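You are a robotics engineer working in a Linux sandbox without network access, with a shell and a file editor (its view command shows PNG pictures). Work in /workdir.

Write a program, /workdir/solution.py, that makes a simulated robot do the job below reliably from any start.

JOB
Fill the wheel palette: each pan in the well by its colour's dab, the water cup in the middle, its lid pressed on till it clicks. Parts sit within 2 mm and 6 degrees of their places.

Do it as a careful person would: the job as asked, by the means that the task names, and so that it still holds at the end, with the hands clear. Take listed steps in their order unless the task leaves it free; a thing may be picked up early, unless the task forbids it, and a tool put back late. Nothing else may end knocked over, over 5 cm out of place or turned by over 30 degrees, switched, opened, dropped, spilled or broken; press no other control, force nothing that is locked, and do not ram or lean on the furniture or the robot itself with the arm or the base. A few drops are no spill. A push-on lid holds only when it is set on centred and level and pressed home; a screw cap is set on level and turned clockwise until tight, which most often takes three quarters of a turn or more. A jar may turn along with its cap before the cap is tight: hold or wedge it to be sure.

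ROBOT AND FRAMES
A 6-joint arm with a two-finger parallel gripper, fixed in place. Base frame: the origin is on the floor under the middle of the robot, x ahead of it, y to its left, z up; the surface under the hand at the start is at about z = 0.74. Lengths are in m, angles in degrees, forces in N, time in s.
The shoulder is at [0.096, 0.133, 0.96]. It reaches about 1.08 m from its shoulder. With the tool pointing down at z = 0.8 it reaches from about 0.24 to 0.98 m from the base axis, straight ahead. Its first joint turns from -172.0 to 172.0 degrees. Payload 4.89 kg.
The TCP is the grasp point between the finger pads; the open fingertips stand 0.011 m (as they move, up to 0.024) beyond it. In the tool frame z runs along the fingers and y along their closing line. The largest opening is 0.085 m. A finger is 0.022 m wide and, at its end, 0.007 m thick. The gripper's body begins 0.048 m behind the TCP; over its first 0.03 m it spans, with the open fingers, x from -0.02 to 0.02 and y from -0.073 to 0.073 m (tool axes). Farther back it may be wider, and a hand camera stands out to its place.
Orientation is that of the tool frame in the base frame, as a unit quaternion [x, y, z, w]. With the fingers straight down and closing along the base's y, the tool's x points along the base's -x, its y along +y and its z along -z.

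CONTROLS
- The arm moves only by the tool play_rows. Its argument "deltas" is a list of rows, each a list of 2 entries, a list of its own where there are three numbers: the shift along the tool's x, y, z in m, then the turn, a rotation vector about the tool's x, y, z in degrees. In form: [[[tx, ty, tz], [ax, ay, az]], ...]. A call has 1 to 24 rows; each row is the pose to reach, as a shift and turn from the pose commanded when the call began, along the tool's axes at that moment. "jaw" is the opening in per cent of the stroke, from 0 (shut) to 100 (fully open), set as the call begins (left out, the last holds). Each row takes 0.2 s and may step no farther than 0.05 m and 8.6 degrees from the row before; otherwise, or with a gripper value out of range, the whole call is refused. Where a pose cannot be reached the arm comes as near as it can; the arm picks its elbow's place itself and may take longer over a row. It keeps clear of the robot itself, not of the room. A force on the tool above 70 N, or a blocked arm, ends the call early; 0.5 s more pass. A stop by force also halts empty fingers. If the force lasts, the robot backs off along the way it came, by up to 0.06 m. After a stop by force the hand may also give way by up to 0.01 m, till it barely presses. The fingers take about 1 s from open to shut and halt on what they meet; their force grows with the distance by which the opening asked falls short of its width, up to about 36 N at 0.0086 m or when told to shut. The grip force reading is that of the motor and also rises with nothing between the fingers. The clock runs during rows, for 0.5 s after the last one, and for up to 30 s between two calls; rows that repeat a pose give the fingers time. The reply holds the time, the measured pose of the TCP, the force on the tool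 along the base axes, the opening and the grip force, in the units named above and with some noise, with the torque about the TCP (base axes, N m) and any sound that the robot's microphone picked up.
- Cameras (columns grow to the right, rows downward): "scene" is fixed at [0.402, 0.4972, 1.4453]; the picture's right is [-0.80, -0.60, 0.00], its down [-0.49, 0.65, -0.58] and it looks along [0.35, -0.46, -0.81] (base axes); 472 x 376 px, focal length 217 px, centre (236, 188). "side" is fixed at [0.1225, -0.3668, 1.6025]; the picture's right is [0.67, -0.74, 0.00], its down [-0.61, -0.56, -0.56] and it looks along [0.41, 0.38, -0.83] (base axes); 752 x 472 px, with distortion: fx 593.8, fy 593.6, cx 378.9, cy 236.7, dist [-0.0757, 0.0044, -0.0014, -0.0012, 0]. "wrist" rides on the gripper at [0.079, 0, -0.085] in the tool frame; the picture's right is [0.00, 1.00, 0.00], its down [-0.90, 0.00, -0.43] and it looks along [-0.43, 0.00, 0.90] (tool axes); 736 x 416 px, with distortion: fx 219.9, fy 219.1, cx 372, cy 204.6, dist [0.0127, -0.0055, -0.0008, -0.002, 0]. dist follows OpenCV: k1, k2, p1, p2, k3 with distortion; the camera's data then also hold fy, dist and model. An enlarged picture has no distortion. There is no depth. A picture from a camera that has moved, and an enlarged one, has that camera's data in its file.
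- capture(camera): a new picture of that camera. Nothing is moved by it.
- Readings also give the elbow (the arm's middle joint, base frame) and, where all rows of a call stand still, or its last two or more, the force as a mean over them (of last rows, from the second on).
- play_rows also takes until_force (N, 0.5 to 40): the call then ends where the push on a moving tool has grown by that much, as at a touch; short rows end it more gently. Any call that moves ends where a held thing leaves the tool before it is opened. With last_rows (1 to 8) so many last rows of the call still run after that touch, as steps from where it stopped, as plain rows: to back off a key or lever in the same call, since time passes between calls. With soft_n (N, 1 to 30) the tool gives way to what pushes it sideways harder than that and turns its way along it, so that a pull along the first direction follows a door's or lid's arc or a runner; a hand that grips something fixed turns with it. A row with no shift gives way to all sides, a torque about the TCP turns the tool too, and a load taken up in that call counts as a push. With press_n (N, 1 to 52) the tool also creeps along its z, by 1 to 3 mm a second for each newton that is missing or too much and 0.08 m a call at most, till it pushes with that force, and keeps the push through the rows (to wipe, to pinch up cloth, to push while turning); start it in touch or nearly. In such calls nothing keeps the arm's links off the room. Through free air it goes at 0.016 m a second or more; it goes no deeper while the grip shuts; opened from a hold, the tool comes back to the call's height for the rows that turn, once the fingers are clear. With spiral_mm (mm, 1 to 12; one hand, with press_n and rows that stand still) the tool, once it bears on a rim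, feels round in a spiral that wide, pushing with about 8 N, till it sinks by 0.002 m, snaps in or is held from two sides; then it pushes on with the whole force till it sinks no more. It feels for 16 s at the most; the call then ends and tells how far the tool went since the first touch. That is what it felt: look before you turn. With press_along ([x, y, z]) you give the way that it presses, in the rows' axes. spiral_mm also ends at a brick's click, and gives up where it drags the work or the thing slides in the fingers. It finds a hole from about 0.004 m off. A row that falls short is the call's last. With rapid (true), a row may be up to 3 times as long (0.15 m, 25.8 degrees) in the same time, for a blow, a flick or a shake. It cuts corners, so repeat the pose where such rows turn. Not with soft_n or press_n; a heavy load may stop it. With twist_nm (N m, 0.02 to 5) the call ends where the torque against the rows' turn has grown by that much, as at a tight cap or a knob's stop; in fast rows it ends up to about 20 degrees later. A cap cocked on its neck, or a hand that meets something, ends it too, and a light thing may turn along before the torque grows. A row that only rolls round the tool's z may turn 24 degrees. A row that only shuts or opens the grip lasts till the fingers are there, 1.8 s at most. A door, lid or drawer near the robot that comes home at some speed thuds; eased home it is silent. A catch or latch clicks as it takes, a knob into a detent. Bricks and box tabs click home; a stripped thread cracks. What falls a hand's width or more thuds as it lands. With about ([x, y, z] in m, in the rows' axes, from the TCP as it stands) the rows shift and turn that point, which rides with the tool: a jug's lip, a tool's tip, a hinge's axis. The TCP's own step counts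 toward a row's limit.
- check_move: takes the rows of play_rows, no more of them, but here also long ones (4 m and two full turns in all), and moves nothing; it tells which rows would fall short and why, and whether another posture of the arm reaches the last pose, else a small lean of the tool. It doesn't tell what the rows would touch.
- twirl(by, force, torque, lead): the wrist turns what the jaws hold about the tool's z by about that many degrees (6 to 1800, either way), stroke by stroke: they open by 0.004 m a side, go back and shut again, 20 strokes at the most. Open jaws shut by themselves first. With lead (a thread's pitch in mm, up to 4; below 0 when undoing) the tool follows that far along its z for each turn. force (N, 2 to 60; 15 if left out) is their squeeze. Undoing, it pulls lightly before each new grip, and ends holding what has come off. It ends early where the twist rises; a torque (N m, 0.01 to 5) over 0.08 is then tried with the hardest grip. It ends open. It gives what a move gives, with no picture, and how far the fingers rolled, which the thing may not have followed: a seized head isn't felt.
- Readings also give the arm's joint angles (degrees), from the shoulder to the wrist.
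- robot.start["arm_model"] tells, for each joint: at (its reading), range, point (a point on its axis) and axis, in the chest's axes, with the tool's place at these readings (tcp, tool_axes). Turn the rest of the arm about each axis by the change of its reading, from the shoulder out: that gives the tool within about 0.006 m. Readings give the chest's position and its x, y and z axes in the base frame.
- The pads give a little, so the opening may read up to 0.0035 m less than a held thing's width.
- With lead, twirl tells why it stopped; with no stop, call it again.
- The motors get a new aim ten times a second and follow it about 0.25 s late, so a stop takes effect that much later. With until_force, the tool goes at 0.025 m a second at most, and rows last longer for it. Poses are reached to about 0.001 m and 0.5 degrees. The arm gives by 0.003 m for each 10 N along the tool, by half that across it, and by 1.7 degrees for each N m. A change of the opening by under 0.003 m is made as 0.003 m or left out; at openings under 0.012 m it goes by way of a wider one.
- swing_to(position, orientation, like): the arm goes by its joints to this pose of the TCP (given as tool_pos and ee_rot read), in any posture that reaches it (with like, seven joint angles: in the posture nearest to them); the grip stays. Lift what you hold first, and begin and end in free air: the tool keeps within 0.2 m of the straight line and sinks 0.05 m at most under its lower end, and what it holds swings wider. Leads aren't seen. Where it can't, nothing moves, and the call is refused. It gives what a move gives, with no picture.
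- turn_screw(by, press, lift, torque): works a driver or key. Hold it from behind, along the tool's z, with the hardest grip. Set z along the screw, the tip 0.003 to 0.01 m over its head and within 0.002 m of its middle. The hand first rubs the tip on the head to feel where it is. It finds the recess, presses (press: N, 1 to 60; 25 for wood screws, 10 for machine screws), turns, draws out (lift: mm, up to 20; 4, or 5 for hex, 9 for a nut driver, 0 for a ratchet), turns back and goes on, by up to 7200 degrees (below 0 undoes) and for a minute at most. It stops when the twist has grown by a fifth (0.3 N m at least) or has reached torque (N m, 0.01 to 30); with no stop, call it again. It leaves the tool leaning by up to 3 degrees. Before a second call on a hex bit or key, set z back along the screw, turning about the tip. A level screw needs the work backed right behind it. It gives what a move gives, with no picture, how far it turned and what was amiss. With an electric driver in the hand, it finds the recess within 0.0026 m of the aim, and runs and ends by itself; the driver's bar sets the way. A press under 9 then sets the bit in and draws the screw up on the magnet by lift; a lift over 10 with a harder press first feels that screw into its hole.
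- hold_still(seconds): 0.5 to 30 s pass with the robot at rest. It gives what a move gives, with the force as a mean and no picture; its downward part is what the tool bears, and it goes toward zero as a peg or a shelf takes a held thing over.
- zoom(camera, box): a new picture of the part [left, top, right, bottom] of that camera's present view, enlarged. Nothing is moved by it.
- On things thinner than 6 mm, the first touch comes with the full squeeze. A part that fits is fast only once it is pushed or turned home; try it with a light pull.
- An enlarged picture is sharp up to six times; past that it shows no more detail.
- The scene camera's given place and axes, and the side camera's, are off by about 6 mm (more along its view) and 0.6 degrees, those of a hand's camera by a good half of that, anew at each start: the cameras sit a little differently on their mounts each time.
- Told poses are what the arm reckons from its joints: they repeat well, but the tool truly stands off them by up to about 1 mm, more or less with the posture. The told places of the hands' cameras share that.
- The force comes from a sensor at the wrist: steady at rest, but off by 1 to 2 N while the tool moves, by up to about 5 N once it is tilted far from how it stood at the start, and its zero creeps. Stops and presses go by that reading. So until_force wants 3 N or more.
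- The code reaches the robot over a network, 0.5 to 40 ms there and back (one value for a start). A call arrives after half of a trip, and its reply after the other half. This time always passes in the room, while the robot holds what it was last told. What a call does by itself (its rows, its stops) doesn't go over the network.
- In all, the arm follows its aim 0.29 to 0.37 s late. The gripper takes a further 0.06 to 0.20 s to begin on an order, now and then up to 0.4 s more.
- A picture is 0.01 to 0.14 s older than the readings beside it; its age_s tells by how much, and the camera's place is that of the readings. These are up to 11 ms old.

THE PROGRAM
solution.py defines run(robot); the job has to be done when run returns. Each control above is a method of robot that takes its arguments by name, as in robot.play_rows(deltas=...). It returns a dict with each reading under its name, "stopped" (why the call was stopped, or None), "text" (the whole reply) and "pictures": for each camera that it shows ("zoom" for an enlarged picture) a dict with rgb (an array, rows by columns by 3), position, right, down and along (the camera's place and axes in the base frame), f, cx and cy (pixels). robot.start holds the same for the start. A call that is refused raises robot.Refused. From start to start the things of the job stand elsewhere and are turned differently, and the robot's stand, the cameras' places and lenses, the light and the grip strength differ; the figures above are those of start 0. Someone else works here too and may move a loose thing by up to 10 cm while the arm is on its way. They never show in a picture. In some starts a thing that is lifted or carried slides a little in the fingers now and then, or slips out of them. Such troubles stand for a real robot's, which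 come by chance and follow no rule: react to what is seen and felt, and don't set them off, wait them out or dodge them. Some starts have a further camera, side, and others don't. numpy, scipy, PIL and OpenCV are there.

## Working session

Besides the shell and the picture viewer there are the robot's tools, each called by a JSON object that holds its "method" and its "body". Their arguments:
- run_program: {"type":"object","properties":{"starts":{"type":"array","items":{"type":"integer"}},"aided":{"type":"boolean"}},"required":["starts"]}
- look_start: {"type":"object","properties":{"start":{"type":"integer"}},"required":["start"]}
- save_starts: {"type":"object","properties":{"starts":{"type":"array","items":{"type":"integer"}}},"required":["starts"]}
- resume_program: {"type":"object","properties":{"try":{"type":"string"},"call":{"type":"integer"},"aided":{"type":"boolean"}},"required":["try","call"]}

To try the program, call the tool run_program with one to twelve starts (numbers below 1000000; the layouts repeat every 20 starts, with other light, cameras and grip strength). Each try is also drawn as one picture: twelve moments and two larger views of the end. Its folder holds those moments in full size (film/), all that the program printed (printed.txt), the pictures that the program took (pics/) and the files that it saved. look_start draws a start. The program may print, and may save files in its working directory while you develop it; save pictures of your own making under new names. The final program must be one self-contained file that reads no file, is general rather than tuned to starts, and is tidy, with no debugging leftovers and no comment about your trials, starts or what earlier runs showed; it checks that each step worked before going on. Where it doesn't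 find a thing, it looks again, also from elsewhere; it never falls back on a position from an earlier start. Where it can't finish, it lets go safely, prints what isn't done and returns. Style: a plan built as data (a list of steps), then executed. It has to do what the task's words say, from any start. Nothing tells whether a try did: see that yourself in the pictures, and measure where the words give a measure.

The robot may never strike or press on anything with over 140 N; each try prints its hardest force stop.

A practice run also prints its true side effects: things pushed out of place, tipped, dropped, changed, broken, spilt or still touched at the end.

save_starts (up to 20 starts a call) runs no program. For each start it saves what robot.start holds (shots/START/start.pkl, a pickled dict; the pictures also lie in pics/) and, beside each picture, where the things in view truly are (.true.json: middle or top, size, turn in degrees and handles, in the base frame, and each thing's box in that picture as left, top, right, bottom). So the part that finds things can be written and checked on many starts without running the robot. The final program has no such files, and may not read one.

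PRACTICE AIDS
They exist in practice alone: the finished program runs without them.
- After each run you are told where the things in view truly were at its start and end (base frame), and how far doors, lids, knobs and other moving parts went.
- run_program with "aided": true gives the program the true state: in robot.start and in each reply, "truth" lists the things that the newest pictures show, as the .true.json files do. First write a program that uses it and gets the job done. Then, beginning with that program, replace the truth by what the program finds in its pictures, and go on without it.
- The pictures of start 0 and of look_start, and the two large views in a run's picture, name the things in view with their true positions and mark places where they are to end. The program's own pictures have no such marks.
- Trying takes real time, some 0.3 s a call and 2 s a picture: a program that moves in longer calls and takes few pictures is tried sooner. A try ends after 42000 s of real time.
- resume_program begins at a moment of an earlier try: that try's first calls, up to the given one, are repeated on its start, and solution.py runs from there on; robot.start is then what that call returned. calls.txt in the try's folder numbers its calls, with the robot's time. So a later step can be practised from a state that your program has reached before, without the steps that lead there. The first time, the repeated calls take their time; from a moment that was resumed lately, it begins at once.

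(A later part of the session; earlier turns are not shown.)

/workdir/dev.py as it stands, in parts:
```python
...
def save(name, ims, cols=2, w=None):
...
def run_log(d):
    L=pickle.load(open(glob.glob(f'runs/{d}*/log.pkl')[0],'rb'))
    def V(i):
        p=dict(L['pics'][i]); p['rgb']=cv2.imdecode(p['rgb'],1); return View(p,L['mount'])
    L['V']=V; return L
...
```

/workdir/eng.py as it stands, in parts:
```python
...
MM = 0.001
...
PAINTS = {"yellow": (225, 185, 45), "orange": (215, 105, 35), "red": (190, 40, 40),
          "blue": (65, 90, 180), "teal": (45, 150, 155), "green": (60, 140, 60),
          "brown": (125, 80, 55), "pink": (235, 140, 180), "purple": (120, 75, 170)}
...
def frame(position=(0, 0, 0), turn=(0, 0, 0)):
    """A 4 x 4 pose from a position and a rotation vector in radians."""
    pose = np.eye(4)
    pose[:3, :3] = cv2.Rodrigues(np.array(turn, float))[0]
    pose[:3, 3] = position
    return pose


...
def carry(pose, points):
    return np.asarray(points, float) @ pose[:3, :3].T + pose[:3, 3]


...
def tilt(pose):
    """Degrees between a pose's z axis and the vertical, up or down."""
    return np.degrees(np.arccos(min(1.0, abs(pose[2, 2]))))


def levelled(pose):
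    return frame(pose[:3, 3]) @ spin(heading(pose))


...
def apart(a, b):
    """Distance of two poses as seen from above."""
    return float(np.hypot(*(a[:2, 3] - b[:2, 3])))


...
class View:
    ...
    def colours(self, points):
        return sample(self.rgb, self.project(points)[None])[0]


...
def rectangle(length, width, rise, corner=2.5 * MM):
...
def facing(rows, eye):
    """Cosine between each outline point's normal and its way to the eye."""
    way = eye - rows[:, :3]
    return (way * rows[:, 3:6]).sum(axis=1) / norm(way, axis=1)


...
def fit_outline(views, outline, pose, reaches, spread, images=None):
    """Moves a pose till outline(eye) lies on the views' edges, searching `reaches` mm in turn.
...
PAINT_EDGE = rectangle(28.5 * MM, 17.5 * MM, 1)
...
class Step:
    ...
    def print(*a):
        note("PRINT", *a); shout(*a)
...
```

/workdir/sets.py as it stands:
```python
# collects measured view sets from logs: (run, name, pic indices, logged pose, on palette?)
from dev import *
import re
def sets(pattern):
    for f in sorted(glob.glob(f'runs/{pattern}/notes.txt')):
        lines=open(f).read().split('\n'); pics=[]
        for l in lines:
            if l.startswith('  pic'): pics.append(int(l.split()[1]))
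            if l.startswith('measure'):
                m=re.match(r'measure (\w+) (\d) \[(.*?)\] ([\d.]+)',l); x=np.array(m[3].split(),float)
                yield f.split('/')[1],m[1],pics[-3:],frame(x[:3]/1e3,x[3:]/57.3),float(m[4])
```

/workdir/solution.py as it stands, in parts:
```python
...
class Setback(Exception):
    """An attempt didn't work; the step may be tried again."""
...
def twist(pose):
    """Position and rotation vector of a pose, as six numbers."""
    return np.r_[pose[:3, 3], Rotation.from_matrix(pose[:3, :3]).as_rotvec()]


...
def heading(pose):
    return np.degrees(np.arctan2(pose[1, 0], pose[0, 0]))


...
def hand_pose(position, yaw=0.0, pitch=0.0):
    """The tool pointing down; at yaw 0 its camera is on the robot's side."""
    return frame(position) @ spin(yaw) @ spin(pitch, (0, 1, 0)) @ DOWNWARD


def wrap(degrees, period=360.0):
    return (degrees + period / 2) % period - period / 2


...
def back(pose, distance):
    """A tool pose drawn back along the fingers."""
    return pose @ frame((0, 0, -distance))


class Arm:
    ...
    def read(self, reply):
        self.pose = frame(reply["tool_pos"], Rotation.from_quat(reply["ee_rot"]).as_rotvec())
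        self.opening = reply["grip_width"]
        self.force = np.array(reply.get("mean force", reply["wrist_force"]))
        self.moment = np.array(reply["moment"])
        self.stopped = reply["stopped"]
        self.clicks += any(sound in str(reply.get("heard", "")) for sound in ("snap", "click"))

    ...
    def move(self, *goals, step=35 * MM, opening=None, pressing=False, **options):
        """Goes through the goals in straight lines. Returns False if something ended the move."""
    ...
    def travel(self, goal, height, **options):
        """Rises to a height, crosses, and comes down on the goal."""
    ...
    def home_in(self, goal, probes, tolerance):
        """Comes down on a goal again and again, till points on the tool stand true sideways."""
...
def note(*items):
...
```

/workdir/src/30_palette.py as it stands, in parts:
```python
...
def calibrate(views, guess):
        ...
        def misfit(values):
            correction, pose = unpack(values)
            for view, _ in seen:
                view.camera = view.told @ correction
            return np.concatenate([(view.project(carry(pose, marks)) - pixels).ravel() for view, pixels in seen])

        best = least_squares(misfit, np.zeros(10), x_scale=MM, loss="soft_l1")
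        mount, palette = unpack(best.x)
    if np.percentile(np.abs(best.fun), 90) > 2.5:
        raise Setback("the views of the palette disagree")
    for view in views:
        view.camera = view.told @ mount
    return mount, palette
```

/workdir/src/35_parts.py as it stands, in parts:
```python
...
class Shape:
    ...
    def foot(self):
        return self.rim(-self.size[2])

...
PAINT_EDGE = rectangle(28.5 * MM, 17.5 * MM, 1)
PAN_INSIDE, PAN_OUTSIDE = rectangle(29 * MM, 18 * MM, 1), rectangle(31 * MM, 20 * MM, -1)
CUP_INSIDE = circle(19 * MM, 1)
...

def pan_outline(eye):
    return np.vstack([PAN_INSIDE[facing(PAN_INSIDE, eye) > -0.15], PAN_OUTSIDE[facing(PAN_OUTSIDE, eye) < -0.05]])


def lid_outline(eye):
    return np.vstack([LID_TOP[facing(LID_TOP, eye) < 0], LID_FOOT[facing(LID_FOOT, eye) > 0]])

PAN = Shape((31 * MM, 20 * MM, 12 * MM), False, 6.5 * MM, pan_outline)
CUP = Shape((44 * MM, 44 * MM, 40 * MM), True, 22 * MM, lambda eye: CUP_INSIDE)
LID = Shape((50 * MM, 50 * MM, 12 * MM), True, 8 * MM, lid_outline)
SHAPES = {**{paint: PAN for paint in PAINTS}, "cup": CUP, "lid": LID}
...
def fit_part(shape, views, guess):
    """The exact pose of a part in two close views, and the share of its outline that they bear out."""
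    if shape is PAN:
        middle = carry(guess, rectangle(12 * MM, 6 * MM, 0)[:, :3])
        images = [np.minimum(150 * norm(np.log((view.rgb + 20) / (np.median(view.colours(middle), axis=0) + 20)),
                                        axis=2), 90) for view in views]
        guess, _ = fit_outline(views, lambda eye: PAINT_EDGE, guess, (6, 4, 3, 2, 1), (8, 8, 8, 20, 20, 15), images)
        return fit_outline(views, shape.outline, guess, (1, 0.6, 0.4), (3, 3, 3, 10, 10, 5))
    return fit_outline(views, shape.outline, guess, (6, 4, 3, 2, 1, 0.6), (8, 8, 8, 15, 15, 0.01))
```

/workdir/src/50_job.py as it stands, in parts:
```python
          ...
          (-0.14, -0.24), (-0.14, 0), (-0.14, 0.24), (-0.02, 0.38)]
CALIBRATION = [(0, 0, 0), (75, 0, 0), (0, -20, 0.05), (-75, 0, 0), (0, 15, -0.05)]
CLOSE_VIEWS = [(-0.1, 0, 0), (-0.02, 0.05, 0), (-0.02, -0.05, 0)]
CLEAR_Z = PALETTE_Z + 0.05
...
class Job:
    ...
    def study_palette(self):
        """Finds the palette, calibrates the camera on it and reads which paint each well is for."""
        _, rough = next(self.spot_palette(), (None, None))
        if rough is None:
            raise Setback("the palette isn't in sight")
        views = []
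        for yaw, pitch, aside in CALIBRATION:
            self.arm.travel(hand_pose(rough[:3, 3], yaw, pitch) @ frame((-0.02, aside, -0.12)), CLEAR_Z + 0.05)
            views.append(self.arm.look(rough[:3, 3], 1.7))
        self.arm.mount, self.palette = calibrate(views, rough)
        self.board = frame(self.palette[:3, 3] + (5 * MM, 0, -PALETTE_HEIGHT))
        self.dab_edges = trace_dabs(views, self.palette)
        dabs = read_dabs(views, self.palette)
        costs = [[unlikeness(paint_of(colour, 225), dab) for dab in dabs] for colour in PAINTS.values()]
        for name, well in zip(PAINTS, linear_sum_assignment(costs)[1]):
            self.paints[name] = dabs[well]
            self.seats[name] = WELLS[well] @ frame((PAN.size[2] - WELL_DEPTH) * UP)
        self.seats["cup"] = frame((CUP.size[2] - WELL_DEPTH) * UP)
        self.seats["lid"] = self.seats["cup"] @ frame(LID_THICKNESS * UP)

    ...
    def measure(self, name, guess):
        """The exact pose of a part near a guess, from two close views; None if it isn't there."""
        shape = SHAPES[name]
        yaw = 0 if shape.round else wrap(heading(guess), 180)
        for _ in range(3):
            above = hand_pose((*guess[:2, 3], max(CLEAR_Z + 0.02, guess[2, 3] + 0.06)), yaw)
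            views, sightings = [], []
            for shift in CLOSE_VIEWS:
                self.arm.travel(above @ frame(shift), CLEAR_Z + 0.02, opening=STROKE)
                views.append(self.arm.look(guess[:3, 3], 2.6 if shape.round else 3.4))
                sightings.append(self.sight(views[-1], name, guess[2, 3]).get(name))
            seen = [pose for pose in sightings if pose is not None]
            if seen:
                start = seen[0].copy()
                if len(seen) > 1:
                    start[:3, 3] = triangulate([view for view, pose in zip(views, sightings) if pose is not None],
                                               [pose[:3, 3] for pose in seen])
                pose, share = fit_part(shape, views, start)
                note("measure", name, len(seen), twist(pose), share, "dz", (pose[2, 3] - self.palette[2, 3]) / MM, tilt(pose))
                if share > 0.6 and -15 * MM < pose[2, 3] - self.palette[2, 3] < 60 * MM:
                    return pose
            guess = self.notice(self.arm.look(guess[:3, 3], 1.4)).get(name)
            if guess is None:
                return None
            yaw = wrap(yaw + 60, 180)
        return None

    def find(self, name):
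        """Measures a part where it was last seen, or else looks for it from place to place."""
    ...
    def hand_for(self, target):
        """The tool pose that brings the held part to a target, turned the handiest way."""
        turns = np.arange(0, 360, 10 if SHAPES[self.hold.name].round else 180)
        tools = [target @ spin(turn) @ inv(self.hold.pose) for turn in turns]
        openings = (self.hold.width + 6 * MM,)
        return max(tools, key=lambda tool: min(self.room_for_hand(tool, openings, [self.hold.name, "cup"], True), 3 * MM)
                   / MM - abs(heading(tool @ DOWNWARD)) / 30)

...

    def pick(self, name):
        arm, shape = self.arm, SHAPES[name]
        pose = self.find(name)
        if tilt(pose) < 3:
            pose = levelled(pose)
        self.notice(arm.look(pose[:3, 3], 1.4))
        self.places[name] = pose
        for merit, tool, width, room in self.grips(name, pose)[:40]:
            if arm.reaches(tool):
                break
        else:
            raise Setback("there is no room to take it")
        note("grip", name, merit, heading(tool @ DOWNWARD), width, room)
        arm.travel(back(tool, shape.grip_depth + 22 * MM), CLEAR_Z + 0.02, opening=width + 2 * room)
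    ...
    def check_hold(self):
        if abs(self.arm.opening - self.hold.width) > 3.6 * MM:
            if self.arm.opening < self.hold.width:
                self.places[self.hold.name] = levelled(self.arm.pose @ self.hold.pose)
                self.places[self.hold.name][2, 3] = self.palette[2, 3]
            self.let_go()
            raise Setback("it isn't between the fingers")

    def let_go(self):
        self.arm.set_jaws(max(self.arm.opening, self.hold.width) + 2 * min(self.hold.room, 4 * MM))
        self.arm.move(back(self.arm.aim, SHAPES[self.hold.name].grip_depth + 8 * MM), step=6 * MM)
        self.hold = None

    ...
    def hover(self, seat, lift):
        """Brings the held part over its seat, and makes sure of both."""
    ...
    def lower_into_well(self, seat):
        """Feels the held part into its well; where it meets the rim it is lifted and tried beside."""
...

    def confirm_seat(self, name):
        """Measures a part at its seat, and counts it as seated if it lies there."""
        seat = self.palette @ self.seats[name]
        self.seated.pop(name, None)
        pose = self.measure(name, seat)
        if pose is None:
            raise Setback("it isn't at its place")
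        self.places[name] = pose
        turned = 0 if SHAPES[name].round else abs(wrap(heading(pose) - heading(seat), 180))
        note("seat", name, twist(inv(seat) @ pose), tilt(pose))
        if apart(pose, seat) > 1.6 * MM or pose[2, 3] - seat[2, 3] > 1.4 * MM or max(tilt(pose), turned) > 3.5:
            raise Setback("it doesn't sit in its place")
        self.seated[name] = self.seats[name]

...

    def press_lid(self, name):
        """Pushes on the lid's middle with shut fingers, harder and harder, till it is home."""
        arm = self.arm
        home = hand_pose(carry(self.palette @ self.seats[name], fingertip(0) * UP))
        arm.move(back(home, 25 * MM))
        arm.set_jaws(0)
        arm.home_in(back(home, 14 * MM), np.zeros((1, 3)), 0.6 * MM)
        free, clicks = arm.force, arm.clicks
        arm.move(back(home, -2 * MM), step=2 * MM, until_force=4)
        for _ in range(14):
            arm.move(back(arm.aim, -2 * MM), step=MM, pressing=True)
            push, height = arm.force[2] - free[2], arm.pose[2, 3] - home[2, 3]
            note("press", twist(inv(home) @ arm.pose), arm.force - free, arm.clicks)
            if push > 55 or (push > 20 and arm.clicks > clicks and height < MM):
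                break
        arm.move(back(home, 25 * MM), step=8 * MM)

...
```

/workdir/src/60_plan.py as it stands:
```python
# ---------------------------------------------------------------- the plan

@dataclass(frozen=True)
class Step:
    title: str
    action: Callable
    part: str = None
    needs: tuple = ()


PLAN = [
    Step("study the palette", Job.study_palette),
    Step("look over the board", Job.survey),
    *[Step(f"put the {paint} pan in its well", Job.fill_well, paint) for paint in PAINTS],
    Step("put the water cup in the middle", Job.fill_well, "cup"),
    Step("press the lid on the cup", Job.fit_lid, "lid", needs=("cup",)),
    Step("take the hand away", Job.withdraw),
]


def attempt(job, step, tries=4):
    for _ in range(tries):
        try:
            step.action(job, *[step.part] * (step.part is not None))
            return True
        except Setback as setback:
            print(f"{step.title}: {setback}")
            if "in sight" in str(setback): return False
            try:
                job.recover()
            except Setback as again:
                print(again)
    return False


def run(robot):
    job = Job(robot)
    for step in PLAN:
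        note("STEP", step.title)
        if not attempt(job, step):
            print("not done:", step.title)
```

```bash
cd /workdir; cat > t15.py <<'EOF'
from sets import *
import eng, time
from multiprocessing import Pool
from collections import defaultdict
by=defaultdict(list)
for r,n,p,pose,sh in sets('010_*'): by[r].append((n,p,pose,sh))
def mk(l,w,d):
    rows=rectangle(l*MM,w*MM,1)
    def f(eye):
        r=rows.copy(); r[:,2]=-d*MM*np.clip(-facing(rows,eye)*8,0,1); return r
    return f
VAR=[(29,18,0),(29,18,.4),(29,18,.8),(28.8,17.8,0),(28.8,17.8,.4)]
def job(r):
    L=run_log(r); rows=[]
    items=by[r]
    if len(items)>50: items=items[::2]
    for n,p,pose,sh in items:
        if n not in PAINTS: continue
        views=[L['V'](i) for i in p]
        guess=levelled(pose)@frame((0.001,-0.001,0.001))
        middle = carry(guess, rectangle(12 * MM, 6 * MM, 0)[:, :3])
        images = [np.minimum(150 * norm(np.log((view.rgb + 20) / (np.median(view.colours(middle), axis=0) + 20)), axis=2), 90) for view in views]
        q, s = fit_outline(views, lambda eye: PAINT_EDGE, guess, (6, 4, 3, 2, 1), (8, 8, 8, 20, 20, 15), images)
        row=[r,n,p[0],apart(q,L['palette'])<0.09,(q[2,3]-L['palette'][2,3])/MM,tilt(q),s]
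        for v in VAR:
            q2,s2=fit_outline(views,mk(*v),q,(1,.6,.4),(3,3,3,10,10,5))
            row+=[(q2[2,3]-L['palette'][2,3])/MM,tilt(q2),s2]
        rows.append(row)
    return rows
if __name__=='__main__':
    R=sum(Pool(2).map(job,list(by)),[]); pickle.dump(R,open('R.pkl','wb'))
    np.set_printoptions(precision=2,suppress=True,linewidth=170)
    for seated in (True,False):
        A=np.array([x[4:] for x in R if len(x)>7 and x[3]==seated])
        print(seated,len(A)); print(np.percentile(A,[0,5,25,50,75,95,100],axis=0))
    for x in R:
        if x[8]>2.5: print(x[:4],np.array(x[4:13]))
EOF
OMP_NUM_THREADS=1 python t15.py
```

```text
True 169
[[ 5.33  0.1   0.24  7.21  0.05  0.52  7.63  0.13  0.47  6.8   0.31  0.43  8.    0.07  0.52  7.86  0.51  0.45]
 [ 5.64  0.74  0.54  7.46  0.19  0.93  7.87  0.38  0.9   8.22  0.7   0.86  8.25  0.28  0.9   8.66  0.71  0.84]
 [ 6.07  1.73  0.61  7.9   0.44  0.98  8.43  0.79  0.96  8.82  1.35  0.89  8.74  0.64  0.96  9.23  1.17  0.89]
 [ 6.53  5.27  0.67  8.12  0.73  1.    8.64  1.18  0.99  9.12  2.03  0.93  8.97  1.02  1.    9.46  1.64  0.92]
 [ 6.99  7.84  0.73  8.37  1.04  1.    8.85  1.54  1.    9.3   2.69  0.98  9.2   1.38  1.    9.64  2.4   0.98]
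 [ 7.67 11.16  0.81  8.66  2.15  1.    9.26  2.87  1.    9.68  3.56  1.    9.57  2.58  1.    9.97  3.35  1.  ]
 [ 9.28 16.89  0.95 10.24 13.29  1.   10.82 12.78  1.   11.39 13.02  1.   11.07 12.72  1.   11.58 12.17  1.  ]]
False 109
[[-11.38   0.56   0.38  -7.93   0.06   0.67  -7.38   0.15   0.67  -6.95   0.45   0.67  -6.98   0.03   0.67  -6.47   0.37   0.67]
 [ -5.76   0.96   0.55  -3.71   0.11   0.91  -3.18   0.44   0.9   -2.7    0.81   0.85  -2.68   0.32   0.9   -2.23   0.77   0.83]
 [ -2.26   2.45   0.61  -0.26   0.51   0.98   0.19   0.87   0.97   0.54   1.32   0.9    0.59   0.71   0.97   1.06   1.34   0.89]
 [ -1.73   4.28   0.67   0.04   0.76   1.     0.57   1.16   0.99   1.06   1.76   0.96   0.93   1.04   1.     1.42   1.77   0.91]
 [ -1.23   7.52   0.74   0.36   1.34   1.     0.88   2.23   1.     1.35   3.2    0.98   1.26   1.91   1.     1.71   2.89   0.97]
 [ -0.5   18.67   0.81   0.65  16.7    1.     1.17  15.88   1.     1.66  15.12   1.     1.52  16.28   1.     1.92  15.35   1.  ]
 [ -0.04  26.28   0.89   0.87  25.37   1.     1.59  24.67   1.     2.07  23.96   1.     1.89  25.2    1.     2.37  24.35   1.  ]]
['010_start1', 'blue', 44, False] [-5.55 25.95  0.69 -2.79 22.69  1.   -2.56 21.93  1.  ]
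['010_start2', 'blue', 54, False] [-5.91 19.28  0.86 -3.92 17.27  1.   -3.51 16.32  1.  ]
['010_start2', 'green', 89, False] [-5.46 18.9   0.71 -3.41 19.71  1.   -2.98 19.15  1.  ]
['010_start3', 'red', 91, False] [-1.42  2.17  0.62 -0.63  3.1   0.96 -0.15  2.36  0.99]
['010_start3', 'red', 120, False] [-1.5   2.47  0.6  -0.74  2.95  1.   -0.26  2.38  0.99]
['010_start3', 'red', 160, True] [ 8.47 15.27  0.83 10.14 13.29  0.98 10.74 12.78  0.97]
['010_start3', 'teal', 283, True] [7.02 7.05 0.71 7.98 2.55 0.92 8.46 1.94 0.93]
['010_start6', 'blue', 49, False] [-6.28 18.31  0.58 -3.93 15.83  0.98 -3.31 15.22  0.98]
['010_start7', 'yellow', 8, False] [-4.97 26.28  0.77 -2.7  22.63  1.   -2.33 21.82  1.  ]
['010_start7', 'green', 105, False] [-1.76  7.73  0.65 -0.69  2.64  0.99 -0.31  3.79  0.98]
['010_start8', 'yellow', 8, False] [-3.72 26.1   0.81 -1.49 25.37  1.   -1.1  24.67  1.  ]
['010_start8', 'red', 99, False] [-1.26  4.64  0.6  -0.51  2.54  0.96  0.05  3.27  0.95]
['010_start8', 'blue', 111, False] [-5.4  21.98  0.69 -3.17 19.72  1.   -2.85 19.1   1.  ]
['010_start8', 'teal', 241, True] [ 9.28 16.89  0.75 10.04 12.29  0.94 10.42 11.16  0.94]
['010_start8', 'teal', 250, True] [ 8.24 16.66  0.72 10.24 12.63  1.   10.82 11.95  1.  ]
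['010_start8', 'teal', 261, True] [ 8.29 16.33  0.74  9.99 12.41  1.   10.54 11.8   1.  ]
```

```bash
cd /workdir; cat > t16.py <<'EOF'
from dev import *
L=run_log('009_start0')
ims=[L['V'](i).rgb for i in (71,72,73,147,148,149)]
save('a',ims,2,736)
EOF
python t16.py; grep -n -B3 -A3 "left the tool" runs/009_start0/notes.txt | cut -c1-170
```

```text
151-  pic 70 t None
152-confirm [-0.34 0.31 -0.00 0.00 0.00 -0.05] 1.000
153-held 0.020 [0.08 -0.37 0.69 -0.01 0.46 -0.07]
154:  STOP stopped in row 5: the held thing left the tool; the commanded pose is now the measured one None t 283.700 [0.5518, -0.0905, 0.8349] [-0.1, -1.1, -0.3] 0.011
155-PRINT put the green pan in its well: it isn't between the fingers
156-  pic 71 t None
157-track [0.55 -0.60 -0.20 0.02 -0.05 0.00] 1.000
--
279-  pic 146 t None
280-confirm [-0.84 0.14 -0.00 -0.00 0.00 0.78] 0.814
281-held 0.020 [0.33 0.33 0.99 0.12 -0.06 0.12]
282:  STOP stopped in row 7: the held thing left the tool; the commanded pose is now the measured one None t 545.000 [0.5991, 0.0878, 0.8112] [0.2, 0.0, -0.4] 0.011
283-PRINT put the pink pan in its well: it isn't between the fingers
284-  pic 147 t None
285-track [-0.09 -0.15 -0.24 -0.00 0.00 -0.03] 0.968
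```

View /workdir/v/a.png

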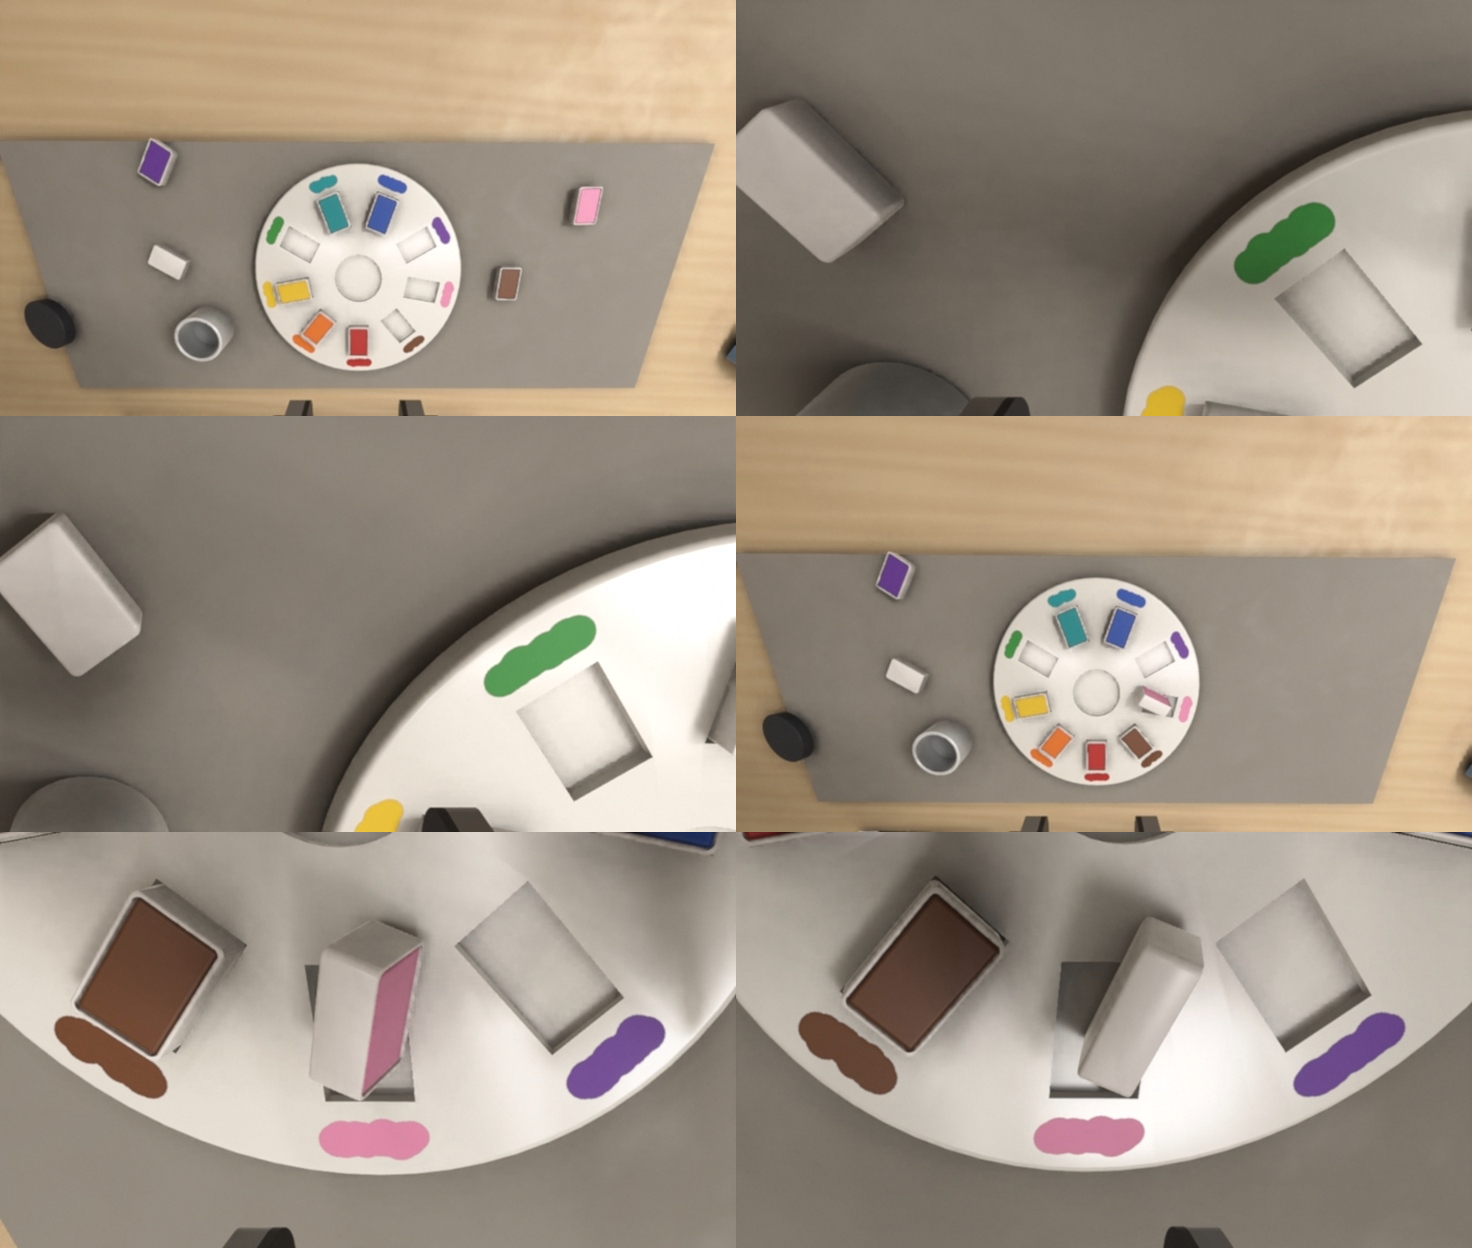

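```bash
cd /workdir; python - <<'EOF'
import re
def sub(f,a,b):
    s=open(f).read(); assert s.count(a)==1,(f,a,s.count(a)); open(f,'w').write(s.replace(a,b))
P='src/35_parts.py'
sub(P,'PAN_INSIDE, PAN_OUTSIDE = rectangle(29 * MM, 18 * MM, 1), rectangle(31 * MM, 20 * MM, -1)','PAN_INSIDE = rectangle(29 * MM, 18 * MM, 1)')
sub(P,'''def pan_outline(eye):
    return np.vstack([PAN_INSIDE[facing(PAN_INSIDE, eye) > -0.15], PAN_OUTSIDE[facing(PAN_OUTSIDE, eye) < -0.05]])


''','')
sub(P,'6.5 * MM, pan_outline)','6.5 * MM, lambda eye: PAN_INSIDE)')
sub(P,'in two close views','in close views')
J='src/50_job.py'
sub(J,'CALIBRATION = [(0, 0, 0), (75, 0, 0), (0, -20, 0.05), (-75, 0, 0), (0, 15, -0.05)]',
 'CALIBRATION = [(0, 0, -0.02, 0.11), (0, 0, -0.13, 0), (0, 0, -0.02, -0.11), (75, 0, -0.02, 0), (0, -20, -0.02, 0),\n               (0, 15, -0.02, 0), (-75, 0, -0.02, 0)]')
sub(J,'''for yaw, pitch, aside in CALIBRATION:
            self.arm.travel(hand_pose(rough[:3, 3], yaw, pitch) @ frame((-0.02, aside, -0.12)), CLEAR_Z + 0.05)''',
'''for yaw, pitch, *shift in CALIBRATION:
            self.arm.travel(hand_pose(rough[:3, 3], yaw, pitch) @ frame((*shift, -0.12)), CLEAR_Z + 0.05)''')
sub(J,'''    def pick(self, name):
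        arm, shape = self.arm, SHAPES[name]
        pose = self.find(name)
        if tilt(pose) < 3:
            pose = levelled(pose)
''','''    def pick(self, name):
        arm, shape, pose = self.arm, SHAPES[name], self.places[name]
''')
sub(J,'''                    return pose
            guess = self.notice''','''                    return levelled(pose) if tilt(pose) < 4.5 else pose
            guess = self.notice''')
s=open(J).read()
a=s.index('    def confirm_seat'); b=s.index('    def press_lid')
s=s[:a]+'''    def sits(self, name):
        """Finds and measures a part, and tells whether it lies in its seat."""
        self.seated.pop(name, None)
        pose, seat = self.find(name), self.palette @ self.seats[name]
        turned = 0 if SHAPES[name].round else abs(wrap(heading(pose) - heading(seat), 180))
        note("seat", name, twist(inv(seat) @ pose), tilt(pose))
        if apart(pose, seat) < 1.6 * MM and abs(pose[2, 3] - seat[2, 3]) < 1.3 * MM and max(tilt(pose), turned) < 4:
            self.seated[name] = self.seats[name]
        return name in self.seated

    def confirm_seat(self, name):
        self.places[name] = self.palette @ self.seats[name]
        if not self.sits(name):
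            raise Setback("it doesn't sit in its place")

    # ---- the steps

    def fill_well(self, name):
        if self.sits(name):
            return
        self.pick(name)
        self.hover(self.seats[name], 16 * MM)
        self.lower_into_well(self.seats[name])
        self.let_go()
        self.confirm_seat(name)

    def fit_lid(self, name):
        arm = self.arm
        if not self.sits(name):
            self.pick(name)
            self.hover(self.seats[name], 20 * MM)
            home = self.hand_for(self.palette @ self.seats[name])
            arm.home_in(back(home, 13 * MM), carry(self.hold.pose, LID.foot()), 0.4 * MM)
            self.check_hold()
            arm.move(back(home, -2 * MM), step=1.5 * MM, until_force=6)
            note("lid on", twist(inv(home) @ arm.pose), arm.force, arm.clicks)
            self.let_go()
        self.press_lid(name)
        self.confirm_seat(name)

'''+s[b:]
open(J,'w').write(s)
sub('src/60_plan.py','''        note("STEP", step.title)
        if not attempt(job, step):
            print("not done:", step.title)''','''        note("STEP", step.title)
        if not (all(part in job.seated for part in step.needs) and attempt(job, step)):
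            print("not done:", step.title)''')
sub('src/30_palette.py','''    if np.percentile(np.abs(best.fun), 90) > 2.5:''','''    note("calibration", len(seen), twist(mount), np.percentile(np.abs(best.fun), [50, 90, 100]))
    if np.percentile(np.abs(best.fun), 90) > 2.5:''')
EOF
cat src/*.py > solution.py; python -c "import solution"
```

```text
(no output)
```

{"method": "run_program", "body": {"starts": [23,28,29,30,31,33,35,36]}}

```text
start 23: the program ran to its end; ended at 672 s after 520 calls; force stops 0; side effects: none; picture: runs/011_start23/film.png
truly, at the start (base frame, m): red watercolour pan middle [0.566, 0.122, 0.754], turned -127.0 degrees; orange watercolour pan middle [0.531, -0.27, 0.754], turned -42.0 degrees; yellow watercolour pan middle [0.648, 0.271, 0.754], turned -4.0 degrees; green watercolour pan middle [0.583, -0.161, 0.754], turned 171.0 degrees; teal watercolour pan middle [0.718, 0.176, 0.754], turned -44.0 degrees; blue watercolour pan middle [0.562, 0.263, 0.754], turned -67.0 degrees; purple watercolour pan middle [0.577, -0.244, 0.754], turned -104.0 degrees; pink watercolour pan middle [0.533, 0.179, 0.754], turned -23.0 degrees; brown watercolour pan middle [0.637, 0.139, 0.754], turned -58.0 degrees; water cup middle [0.752, -0.223, 0.768], turned 130.0 degrees; cup lid middle [0.734, -0.347, 0.751], turned 96.0 degrees; wheel palette middle [0.639, -0.024, 0.754], turned -90.0 degrees; palette project board middle [0.644, -0.024, 0.744], turned -90.0 degrees; palette leaflet middle [0.904, -0.073, 0.873], turned -90.0 degrees; painting cloth middle [0.661, 0.457, 0.76], its own corners [[0.643, 0.454, 0.741], [0.602, 0.376, 0.747], [0.706, 0.427, 0.741], [0.755, 0.563, 0.758]], 29% lying open
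truly, at the end (base frame, m): red watercolour pan middle [0.705, -0.025, 0.762], turned -180.0 degrees; orange watercolour pan middle [0.69, -0.065, 0.762], turned -40.0 degrees; yellow watercolour pan middle [0.654, -0.086, 0.762], turned -80.0 degrees; green watercolour pan middle [0.612, -0.078, 0.762], turned -120.0 degrees; teal watercolour pan middle [0.585, -0.046, 0.762], turned 20.0 degrees; blue watercolour pan middle [0.584, -0.004, 0.762], turned -20.0 degrees; purple watercolour pan middle [0.611, 0.029, 0.762], turned 120.0 degrees; pink watercolour pan middle [0.654, 0.037, 0.762], turned 80.0 degrees; brown watercolour pan middle [0.69, 0.015, 0.762], turned 40.0 degrees; water cup middle [0.643, -0.025, 0.776], turned 129.0 degrees; cup lid middle [0.642, -0.025, 0.802], turned 145.0 degrees; wheel palette middle [0.643, -0.025, 0.754], turned -90.0 degrees; palette project board middle [0.645, -0.024, 0.744], turned -90.0 degrees; palette leaflet middle [0.906, -0.074, 0.873], turned -90.0 degrees
press the lid on the cup: it isn't between the fingers
press the lid on the cup: it doesn't sit in its place
press the lid on the cup: it doesn't sit in its place
press the lid on the cup: it doesn't sit in its place
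not done: press the lid on the cup

start 28: the program ran to its end; ended at 520 s after 411 calls; force stops 0; side effects: none; picture: runs/011_start28/film.png
truly, at the start (base frame, m): red watercolour pan middle [0.635, 0.282, 0.754], turned 117.0 degrees; orange watercolour pan middle [0.661, -0.157, 0.754], turned 176.0 degrees; yellow watercolour pan middle [0.721, 0.441, 0.752], turned 108.0 degrees; green watercolour pan middle [0.674, -0.019, 0.754], turned 9.0 degrees; teal watercolour pan middle [0.793, 0.32, 0.754], turned 136.0 degrees; blue watercolour pan middle [0.611, 0.369, 0.751], turned 16.0 degrees; purple watercolour pan middle [0.674, -0.079, 0.754], turned -5.0 degrees; pink watercolour pan middle [0.674, 0.331, 0.754], turned 2.0 degrees; brown watercolour pan middle [0.744, 0.271, 0.754], turned -1.0 degrees; water cup middle [0.742, -0.054, 0.768], turned 45.0 degrees; cup lid middle [0.748, -0.177, 0.754], turned 38.0 degrees; wheel palette middle [0.739, 0.126, 0.754], turned -90.0 degrees; palette project board middle [0.744, 0.126, 0.744], turned -90.0 degrees
truly, at the end (base frame, m): red watercolour pan middle [0.802, 0.127, 0.762], turned 180.0 degrees; orange watercolour pan middle [0.787, 0.086, 0.762], turned 140.0 degrees; yellow watercolour pan middle [0.75, 0.065, 0.762], turned -80.0 degrees; green watercolour pan middle [0.708, 0.073, 0.762], turned 60.0 degrees; teal watercolour pan middle [0.682, 0.105, 0.762], turned -160.0 degrees; blue watercolour pan middle [0.681, 0.148, 0.762], turned 160.0 degrees; purple watercolour pan middle [0.708, 0.18, 0.762], turned -60.0 degrees; pink watercolour pan middle [0.75, 0.188, 0.762], turned 80.0 degrees; brown watercolour pan middle [0.787, 0.166, 0.762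], turned 40.0 degrees; water cup middle [0.74, 0.126, 0.776], turned 45.0 degrees; cup lid middle [0.74, 0.126, 0.792], turned 38.0 degrees; wheel palette middle [0.739, 0.126, 0.754], turned -90.0 degrees; palette project board middle [0.744, 0.126, 0.744], turned -90.0 degrees; palette leaflet middle [1.019, 0.126, 0.873], turned -93.0 degrees
put the yellow pan in its well: it has been moved

start 29: the program ran to its end; ended at 654 s after 499 calls; force stops 1, the hardest at 78 N; side effects: none; picture: runs/011_start29/film.png
truly, at the start (base frame, m): red watercolour pan middle [0.655, 0.26, 0.754], turned -151.0 degrees; orange watercolour pan middle [0.643, -0.143, 0.754], turned 138.0 degrees; yellow watercolour pan middle [0.833, 0.362, 0.754], turned 28.0 degrees; green watercolour pan middle [0.652, -0.005, 0.754], turned -159.0 degrees; teal watercolour pan middle [0.847, 0.311, 0.754], turned 165.0 degrees; blue watercolour pan middle [0.682, 0.419, 0.754], turned -35.0 degrees; purple watercolour pan middle [0.645, -0.075, 0.754], turned -17.0 degrees; pink watercolour pan middle [0.692, 0.345, 0.754], turned -86.0 degrees; brown watercolour pan middle [0.744, 0.271, 0.754], turned -1.0 degrees; water cup middle [0.832, -0.044, 0.768], turned 101.0 degrees; cup lid middle [0.739, -0.12, 0.754], turned -171.0 degrees; wheel palette middle [0.739, 0.126, 0.754], turned -90.0 degrees; palette project board middle [0.744, 0.126, 0.744], turned -90.0 degrees
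truly, at the end (base frame, m): red watercolour pan middle [0.802, 0.126, 0.762], turned 180.0 degrees; orange watercolour pan middle [0.787, 0.086, 0.762], turned 140.0 degrees; yellow watercolour pan middle [0.751, 0.065, 0.762], turned -80.0 degrees; green watercolour pan middle [0.709, 0.073, 0.762], turned -120.0 degrees; teal watercolour pan middle [0.682, 0.105, 0.762], turned -160.0 degrees; blue watercolour pan middle [0.681, 0.147, 0.762], turned -20.0 degrees; purple watercolour pan middle [0.709, 0.18, 0.762], turned -60.0 degrees; pink watercolour pan middle [0.75, 0.188, 0.762], turned 80.0 degrees; brown watercolour pan middle [0.787, 0.166, 0.762], turned 40.0 degrees; water cup middle [0.74, 0.126, 0.776], turned 106.0 degrees; cup lid middle [0.74, 0.126, 0.792], turned -171.0 degrees; wheel palette middle [0.74, 0.126, 0.754], turned -90.0 degrees; palette project board middle [0.744, 0.126, 0.744], turned -90.0 degrees; palette leaflet middle [1.002, 0.155, 0.873], turned -93.0 degrees
put the orange pan in its well: it has slid in the fingers
put the red pan in its well: it has slid in the fingers
put the red pan in its well: it isn't between the fingers
put the pink pan in its well: it has been moved

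start 30: the program ran to its end; ended at 654 s after 519 calls; force stops 0; side effects: none; picture: runs/011_start30/film.png
truly, at the start (base frame, m): red watercolour pan middle [0.496, 0.091, 0.746], turned 136.0 degrees; orange watercolour pan middle [0.61, -0.271, 0.754], turned 177.0 degrees; yellow watercolour pan middle [0.727, 0.274, 0.754], turned 42.0 degrees; green watercolour pan middle [0.624, -0.119, 0.754], turned 9.0 degrees; teal watercolour pan middle [0.713, 0.222, 0.754], turned -59.0 degrees; blue watercolour pan middle [0.599, 0.312, 0.754], turned 129.0 degrees; purple watercolour pan middle [0.624, -0.179, 0.754], turned -5.0 degrees; pink watercolour pan middle [0.578, 0.234, 0.754], turned -78.0 degrees; brown watercolour pan middle [0.708, 0.16, 0.754], turned 76.0 degrees; water cup middle [0.75, -0.162, 0.768], turned -22.0 degrees; cup lid middle [0.806, -0.239, 0.754], turned -43.0 degrees
truly, at the end (base frame, m): red watercolour pan middle [0.752, 0.026, 0.762], turned -180.0 degrees; orange watercolour pan middle [0.737, -0.014, 0.762], turned 140.0 degrees; yellow watercolour pan middle [0.7, -0.035, 0.762], turned -80.0 degrees; green watercolour pan middle [0.658, -0.027, 0.762], turned 60.0 degrees; teal watercolour pan middle [0.631, 0.005, 0.762], turned 20.0 degrees; blue watercolour pan middle [0.631, 0.047, 0.762], turned 160.0 degrees; purple watercolour pan middle [0.658, 0.079, 0.762], turned -60.0 degrees; pink watercolour pan middle [0.7, 0.088, 0.762], turned 80.0 degrees; brown watercolour pan middle [0.737, 0.066, 0.762], turned 40.0 degrees; water cup middle [0.69, 0.026, 0.776], turned -25.0 degrees; cup lid middle [0.69, 0.026, 0.792], turned -44.0 degrees; wheel palette middle [0.689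, 0.026, 0.754], turned -90.0 degrees; palette project board middle [0.694, 0.026, 0.744], turned -90.0 degrees; palette leaflet middle [0.964, 0.06, 0.873], turned -88.0 degrees
put the water cup in the middle: it has slid in the fingers

start 31: the program ran to its end; ended at 571 s after 447 calls; force stops 0; side effects: none; picture: runs/011_start31/film.png
truly, at the start (base frame, m): red watercolour pan middle [0.535, 0.104, 0.754], turned 101.0 degrees; orange watercolour pan middle [0.529, -0.299, 0.754], turned 142.0 degrees; yellow watercolour pan middle [0.71, 0.207, 0.754], turned -47.0 degrees; green watercolour pan middle [0.556, -0.161, 0.754], turned -146.0 degrees; teal watercolour pan middle [0.644, 0.181, 0.754], turned 8.0 degrees; blue watercolour pan middle [0.565, 0.278, 0.754], turned -162.0 degrees; purple watercolour pan middle [0.558, -0.235, 0.754], turned -121.0 degrees; pink watercolour pan middle [0.574, 0.181, 0.754], turned 2.0 degrees; brown watercolour pan middle [0.622, 0.124, 0.754], turned -148.0 degrees; water cup middle [0.729, -0.206, 0.768], turned -120.0 degrees; cup lid middle [0.717, -0.348, 0.751], turned 63.0 degrees; wheel palette middle [0.639, -0.024, 0.754], turned -90.0 degrees; palette project board middle [0.644, -0.024, 0.744], turned -90.0 degrees; palette leaflet middle [0.903, 0.015, 0.873], turned -94.0 degrees
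truly, at the end (base frame, m): red watercolour pan middle [0.701, -0.024, 0.762], turned 180.0 degrees; orange watercolour pan middle [0.687, -0.064, 0.762], turned 140.0 degrees; yellow watercolour pan middle [0.65, -0.085, 0.762], turned -80.0 degrees; green watercolour pan middle [0.609, -0.078, 0.762], turned -120.0 degrees; teal watercolour pan middle [0.581, -0.045, 0.762], turned 20.0 degrees; blue watercolour pan middle [0.581, -0.003, 0.762], turned 160.0 degrees; purple watercolour pan middle [0.608, 0.03, 0.762], turned 120.0 degrees; pink watercolour pan middle [0.65, 0.038, 0.762], turned 81.0 degrees; brown watercolour pan middle [0.687, 0.016, 0.762], turned -140.0 degrees; water cup middle [0.639, -0.024, 0.776], turned -120.0 degrees; cup lid middle [0.639, -0.024, 0.792], turned 133.0 degrees; wheel palette middle [0.639, -0.024, 0.754], turned -90.0 degrees; palette project board middle [0.644, -0.024, 0.744], turned -90.0 degrees; palette leaflet middle [0.903, 0.015, 0.873], turned -94.0 degrees

start 33: the program ran to its end; ended at 536 s after 402 calls; force stops 1, the hardest at 121 N; side effects: none; picture: runs/011_start33/film.png
truly, at the start (base frame, m): red watercolour pan middle [0.531, 0.138, 0.754], turned 137.0 degrees; orange watercolour pan middle [0.584, -0.303, 0.754], turned 132.0 degrees; yellow watercolour pan middle [0.727, 0.261, 0.754], turned -119.0 degrees; green watercolour pan middle [0.591, -0.152, 0.754], turned -169.0 degrees; teal watercolour pan middle [0.677, 0.176, 0.754], turned 78.0 degrees; blue watercolour pan middle [0.614, 0.247, 0.754], turned 80.0 degrees; purple watercolour pan middle [0.57, -0.217, 0.754], turned 98.0 degrees; pink watercolour pan middle [0.53, 0.27, 0.754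], turned -121.0 degrees; brown watercolour pan middle [0.644, 0.121, 0.754], turned -1.0 degrees; water cup middle [0.704, -0.202, 0.768], turned 14.0 degrees; cup lid middle [0.69, -0.341, 0.752], turned 121.0 degrees
truly, at the end (base frame, m): red watercolour pan middle [0.702, -0.024, 0.762], turned 180.0 degrees; orange watercolour pan middle [0.688, -0.064, 0.762], turned 140.0 degrees; yellow watercolour pan middle [0.65, -0.085, 0.762], turned 100.0 degrees; green watercolour pan middle [0.609, -0.078, 0.762], turned -120.0 degrees; teal watercolour pan middle [0.582, -0.046, 0.762], turned 20.0 degrees; blue watercolour pan middle [0.582, -0.003, 0.762], turned -20.0 degrees; purple watercolour pan middle [0.609, 0.029, 0.762], turned 120.0 degrees; pink watercolour pan middle [0.651, 0.037, 0.762], turned -100.0 degrees; brown watercolour pan middle [0.688, 0.016, 0.762], turned 40.0 degrees; water cup middle [0.641, -0.024, 0.776], turned 9.0 degrees; cup lid middle [0.641, -0.024, 0.792], turned -149.0 degrees; wheel palette middle [0.64, -0.024, 0.754], turned -90.0 degrees; palette project board middle [0.644, -0.024, 0.744], turned -90.0 degrees; palette leaflet middle [0.888, 0.007, 0.873], turned -90.0 degrees
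put the yellow pan in its well: it has been moved

start 35: the program ran to its end; ended at 532 s after 416 calls; force stops 0; side effects: none; picture: runs/011_start35/film.png
truly, at the start (base frame, m): red watercolour pan middle [0.525, 0.106, 0.754], turned -141.0 degrees; orange watercolour pan middle [0.572, -0.317, 0.754], turned -177.0 degrees; yellow watercolour pan middle [0.687, 0.298, 0.746], turned 173.0 degrees; green watercolour pan middle [0.608, -0.176, 0.754], turned -11.0 degrees; teal watercolour pan middle [0.644, 0.181, 0.754], turned 8.0 degrees; blue watercolour pan middle [0.545, 0.231, 0.754], turned 162.0 degrees; purple watercolour pan middle [0.552, -0.221, 0.754], turned -59.0 degrees; pink watercolour pan middle [0.574, 0.181, 0.754], turned 2.0 degrees; brown watercolour pan middle [0.695, 0.155, 0.754], turned -44.0 degrees; water cup middle [0.711, -0.169, 0.768], turned -32.0 degrees; cup lid middle [0.72, -0.268, 0.754], turned -8.0 degrees
truly, at the end (base frame, m): red watercolour pan middle [0.702, -0.024, 0.762], turned 180.0 degrees; orange watercolour pan middle [0.688, -0.064, 0.762], turned 140.0 degrees; yellow watercolour pan middle [0.651, -0.085, 0.762], turned 100.0 degrees; green watercolour pan middle [0.609, -0.077, 0.762], turned 60.0 degrees; teal watercolour pan middle [0.582, -0.045, 0.762], turned 20.0 degrees; blue watercolour pan middle [0.582, -0.003, 0.762], turned 160.0 degrees; purple watercolour pan middle [0.608, 0.029, 0.762], turned -60.0 degrees; pink watercolour pan middle [0.65, 0.037, 0.762], turned 80.0 degrees; brown watercolour pan middle [0.687, 0.016, 0.762], turned 40.0 degrees; water cup middle [0.64, -0.024, 0.776], turned -32.0 degrees; cup lid middle [0.64, -0.024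, 0.792], turned -8.0 degrees; wheel palette middle [0.64, -0.024, 0.754], turned -90.0 degrees; palette project board middle [0.644, -0.024, 0.744], turned -90.0 degrees; palette leaflet middle [0.901, -0.06, 0.873], turned -96.0 degrees

start 36: the program ran to its end; ended at 528 s after 407 calls; force stops 1, the hardest at 97 N; side effects: none; picture: runs/011_start36/film.png
truly, at the start (base frame, m): red watercolour pan middle [0.494, 0.221, 0.754], turned -37.0 degrees; orange watercolour pan middle [0.479, -0.229, 0.754], turned 147.0 degrees; yellow watercolour pan middle [0.664, 0.355, 0.754], turned 156.0 degrees; green watercolour pan middle [0.524, -0.069, 0.754], turned 9.0 degrees; teal watercolour pan middle [0.594, 0.281, 0.754], turned 8.0 degrees; blue watercolour pan middle [0.509, 0.35, 0.754], turned -161.0 degrees; purple watercolour pan middle [0.486, -0.147, 0.754], turned 45.0 degrees; pink watercolour pan middle [0.548, 0.296, 0.754], turned 69.0 degrees; brown watercolour pan middle [0.645, 0.255, 0.754], turned 95.0 degrees; water cup middle [0.683, -0.086, 0.768], turned -179.0 degrees; cup lid middle [0.575, -0.216, 0.754], turned 139.0 degrees; wheel palette middle [0.589, 0.076, 0.754], turned -90.0 degrees; palette project board middle [0.594, 0.076, 0.744], turned -90.0 degrees
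truly, at the end (base frame, m): red watercolour pan middle [0.652, 0.076, 0.762], turned 0.0 degrees; orange watercolour pan middle [0.637, 0.036, 0.762], turned 140.0 degrees; yellow watercolour pan middle [0.601, 0.015, 0.762], turned 100.0 degrees; green watercolour pan middle [0.559, 0.022, 0.762], turned 60.0 degrees; teal watercolour pan middle [0.531, 0.054, 0.762], turned 20.0 degrees; blue watercolour pan middle [0.531, 0.097, 0.762], turned 160.0 degrees; purple watercolour pan middle [0.558, 0.129, 0.762], turned -60.0 degrees; pink watercolour pan middle [0.6, 0.137, 0.762], turned 80.0 degrees; brown watercolour pan middle [0.638, 0.116, 0.762], turned -140.0 degrees; water cup middle [0.59, 0.076, 0.776], turned -175.0 degrees; cup lid middle [0.59, 0.076, 0.792], turned 136.0 degrees; wheel palette middle [0.59, 0.076, 0.754], turned -90.0 degrees; palette project board middle [0.594, 0.076, 0.744], turned -90.0 degrees; palette leaflet middle [0.841, 0.018, 0.873], turned -89.0 degrees
put the purple pan in its well: it has slid in the fingers
```

```bash
cd /workdir; for s in 29 33 36; do echo == $s; grep -v "  pic" runs/011_start$s/notes.txt | grep -B4 -A3 "STOP.*\(above\|limit\|blocked\|over\)" | cut -c1-190; done; grep -h STOP runs/011*/notes.txt | cut -c1-60 | sed 's/row [0-9]*//' | sort | uniq -c; grep -h calibration runs/011*/notes.txt
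```

```text
== 29
== 33
== 36
      1   STOP None snap t 505.000 [0.7387, 0.1253, 0.8211] [-1.7, -
      1   STOP None snap t 519.500 [0.6397, -0.0233, 0.8213] [-5.0, 
      1   STOP None snap t 559.500 [0.6406, -0.0251, 0.8214] [1.6, 1
      1   STOP None snap t 642.800 [0.6896, 0.0261, 0.8216] [-3.6, 1
     26   STOP stopped in : the force on the tool changed b No
    114   STOP stopped in : the force on the tool changed by No
      3   STOP stopped in : the force on the tool passed its sn
      2   STOP stopped in : the held thing left the tool; th No
calibration 7 [-0.79 0.38 3.74 0.09 -0.08 -0.10] [0.15 0.24 0.39]  #16
calibration 7 [2.56 1.85 2.33 0.03 -0.12 0.06] [0.07 0.16 0.24]  #16
calibration 7 [-0.16 -0.33 -1.60 0.07 -0.04 -0.12] [0.09 0.33 0.66]  #16
calibration 7 [3.17 0.70 6.10 0.19 -0.13 -0.01] [0.14 0.32 0.57]  #16
calibration 7 [-1.15 -3.51 -1.07 -0.12 0.02 0.12] [0.11 0.28 0.68]  #16
calibration 7 [-0.32 -0.95 2.78 0.07 0.03 -0.16] [0.07 0.19 0.31]  #16
calibration 7 [-1.67 -0.16 4.53 0.06 -0.12 0.23] [0.12 0.26 0.45]  #16
calibration 7 [-0.22 -2.29 2.70 -0.25 0.39 0.22] [0.19 0.36 0.62]  #16
```

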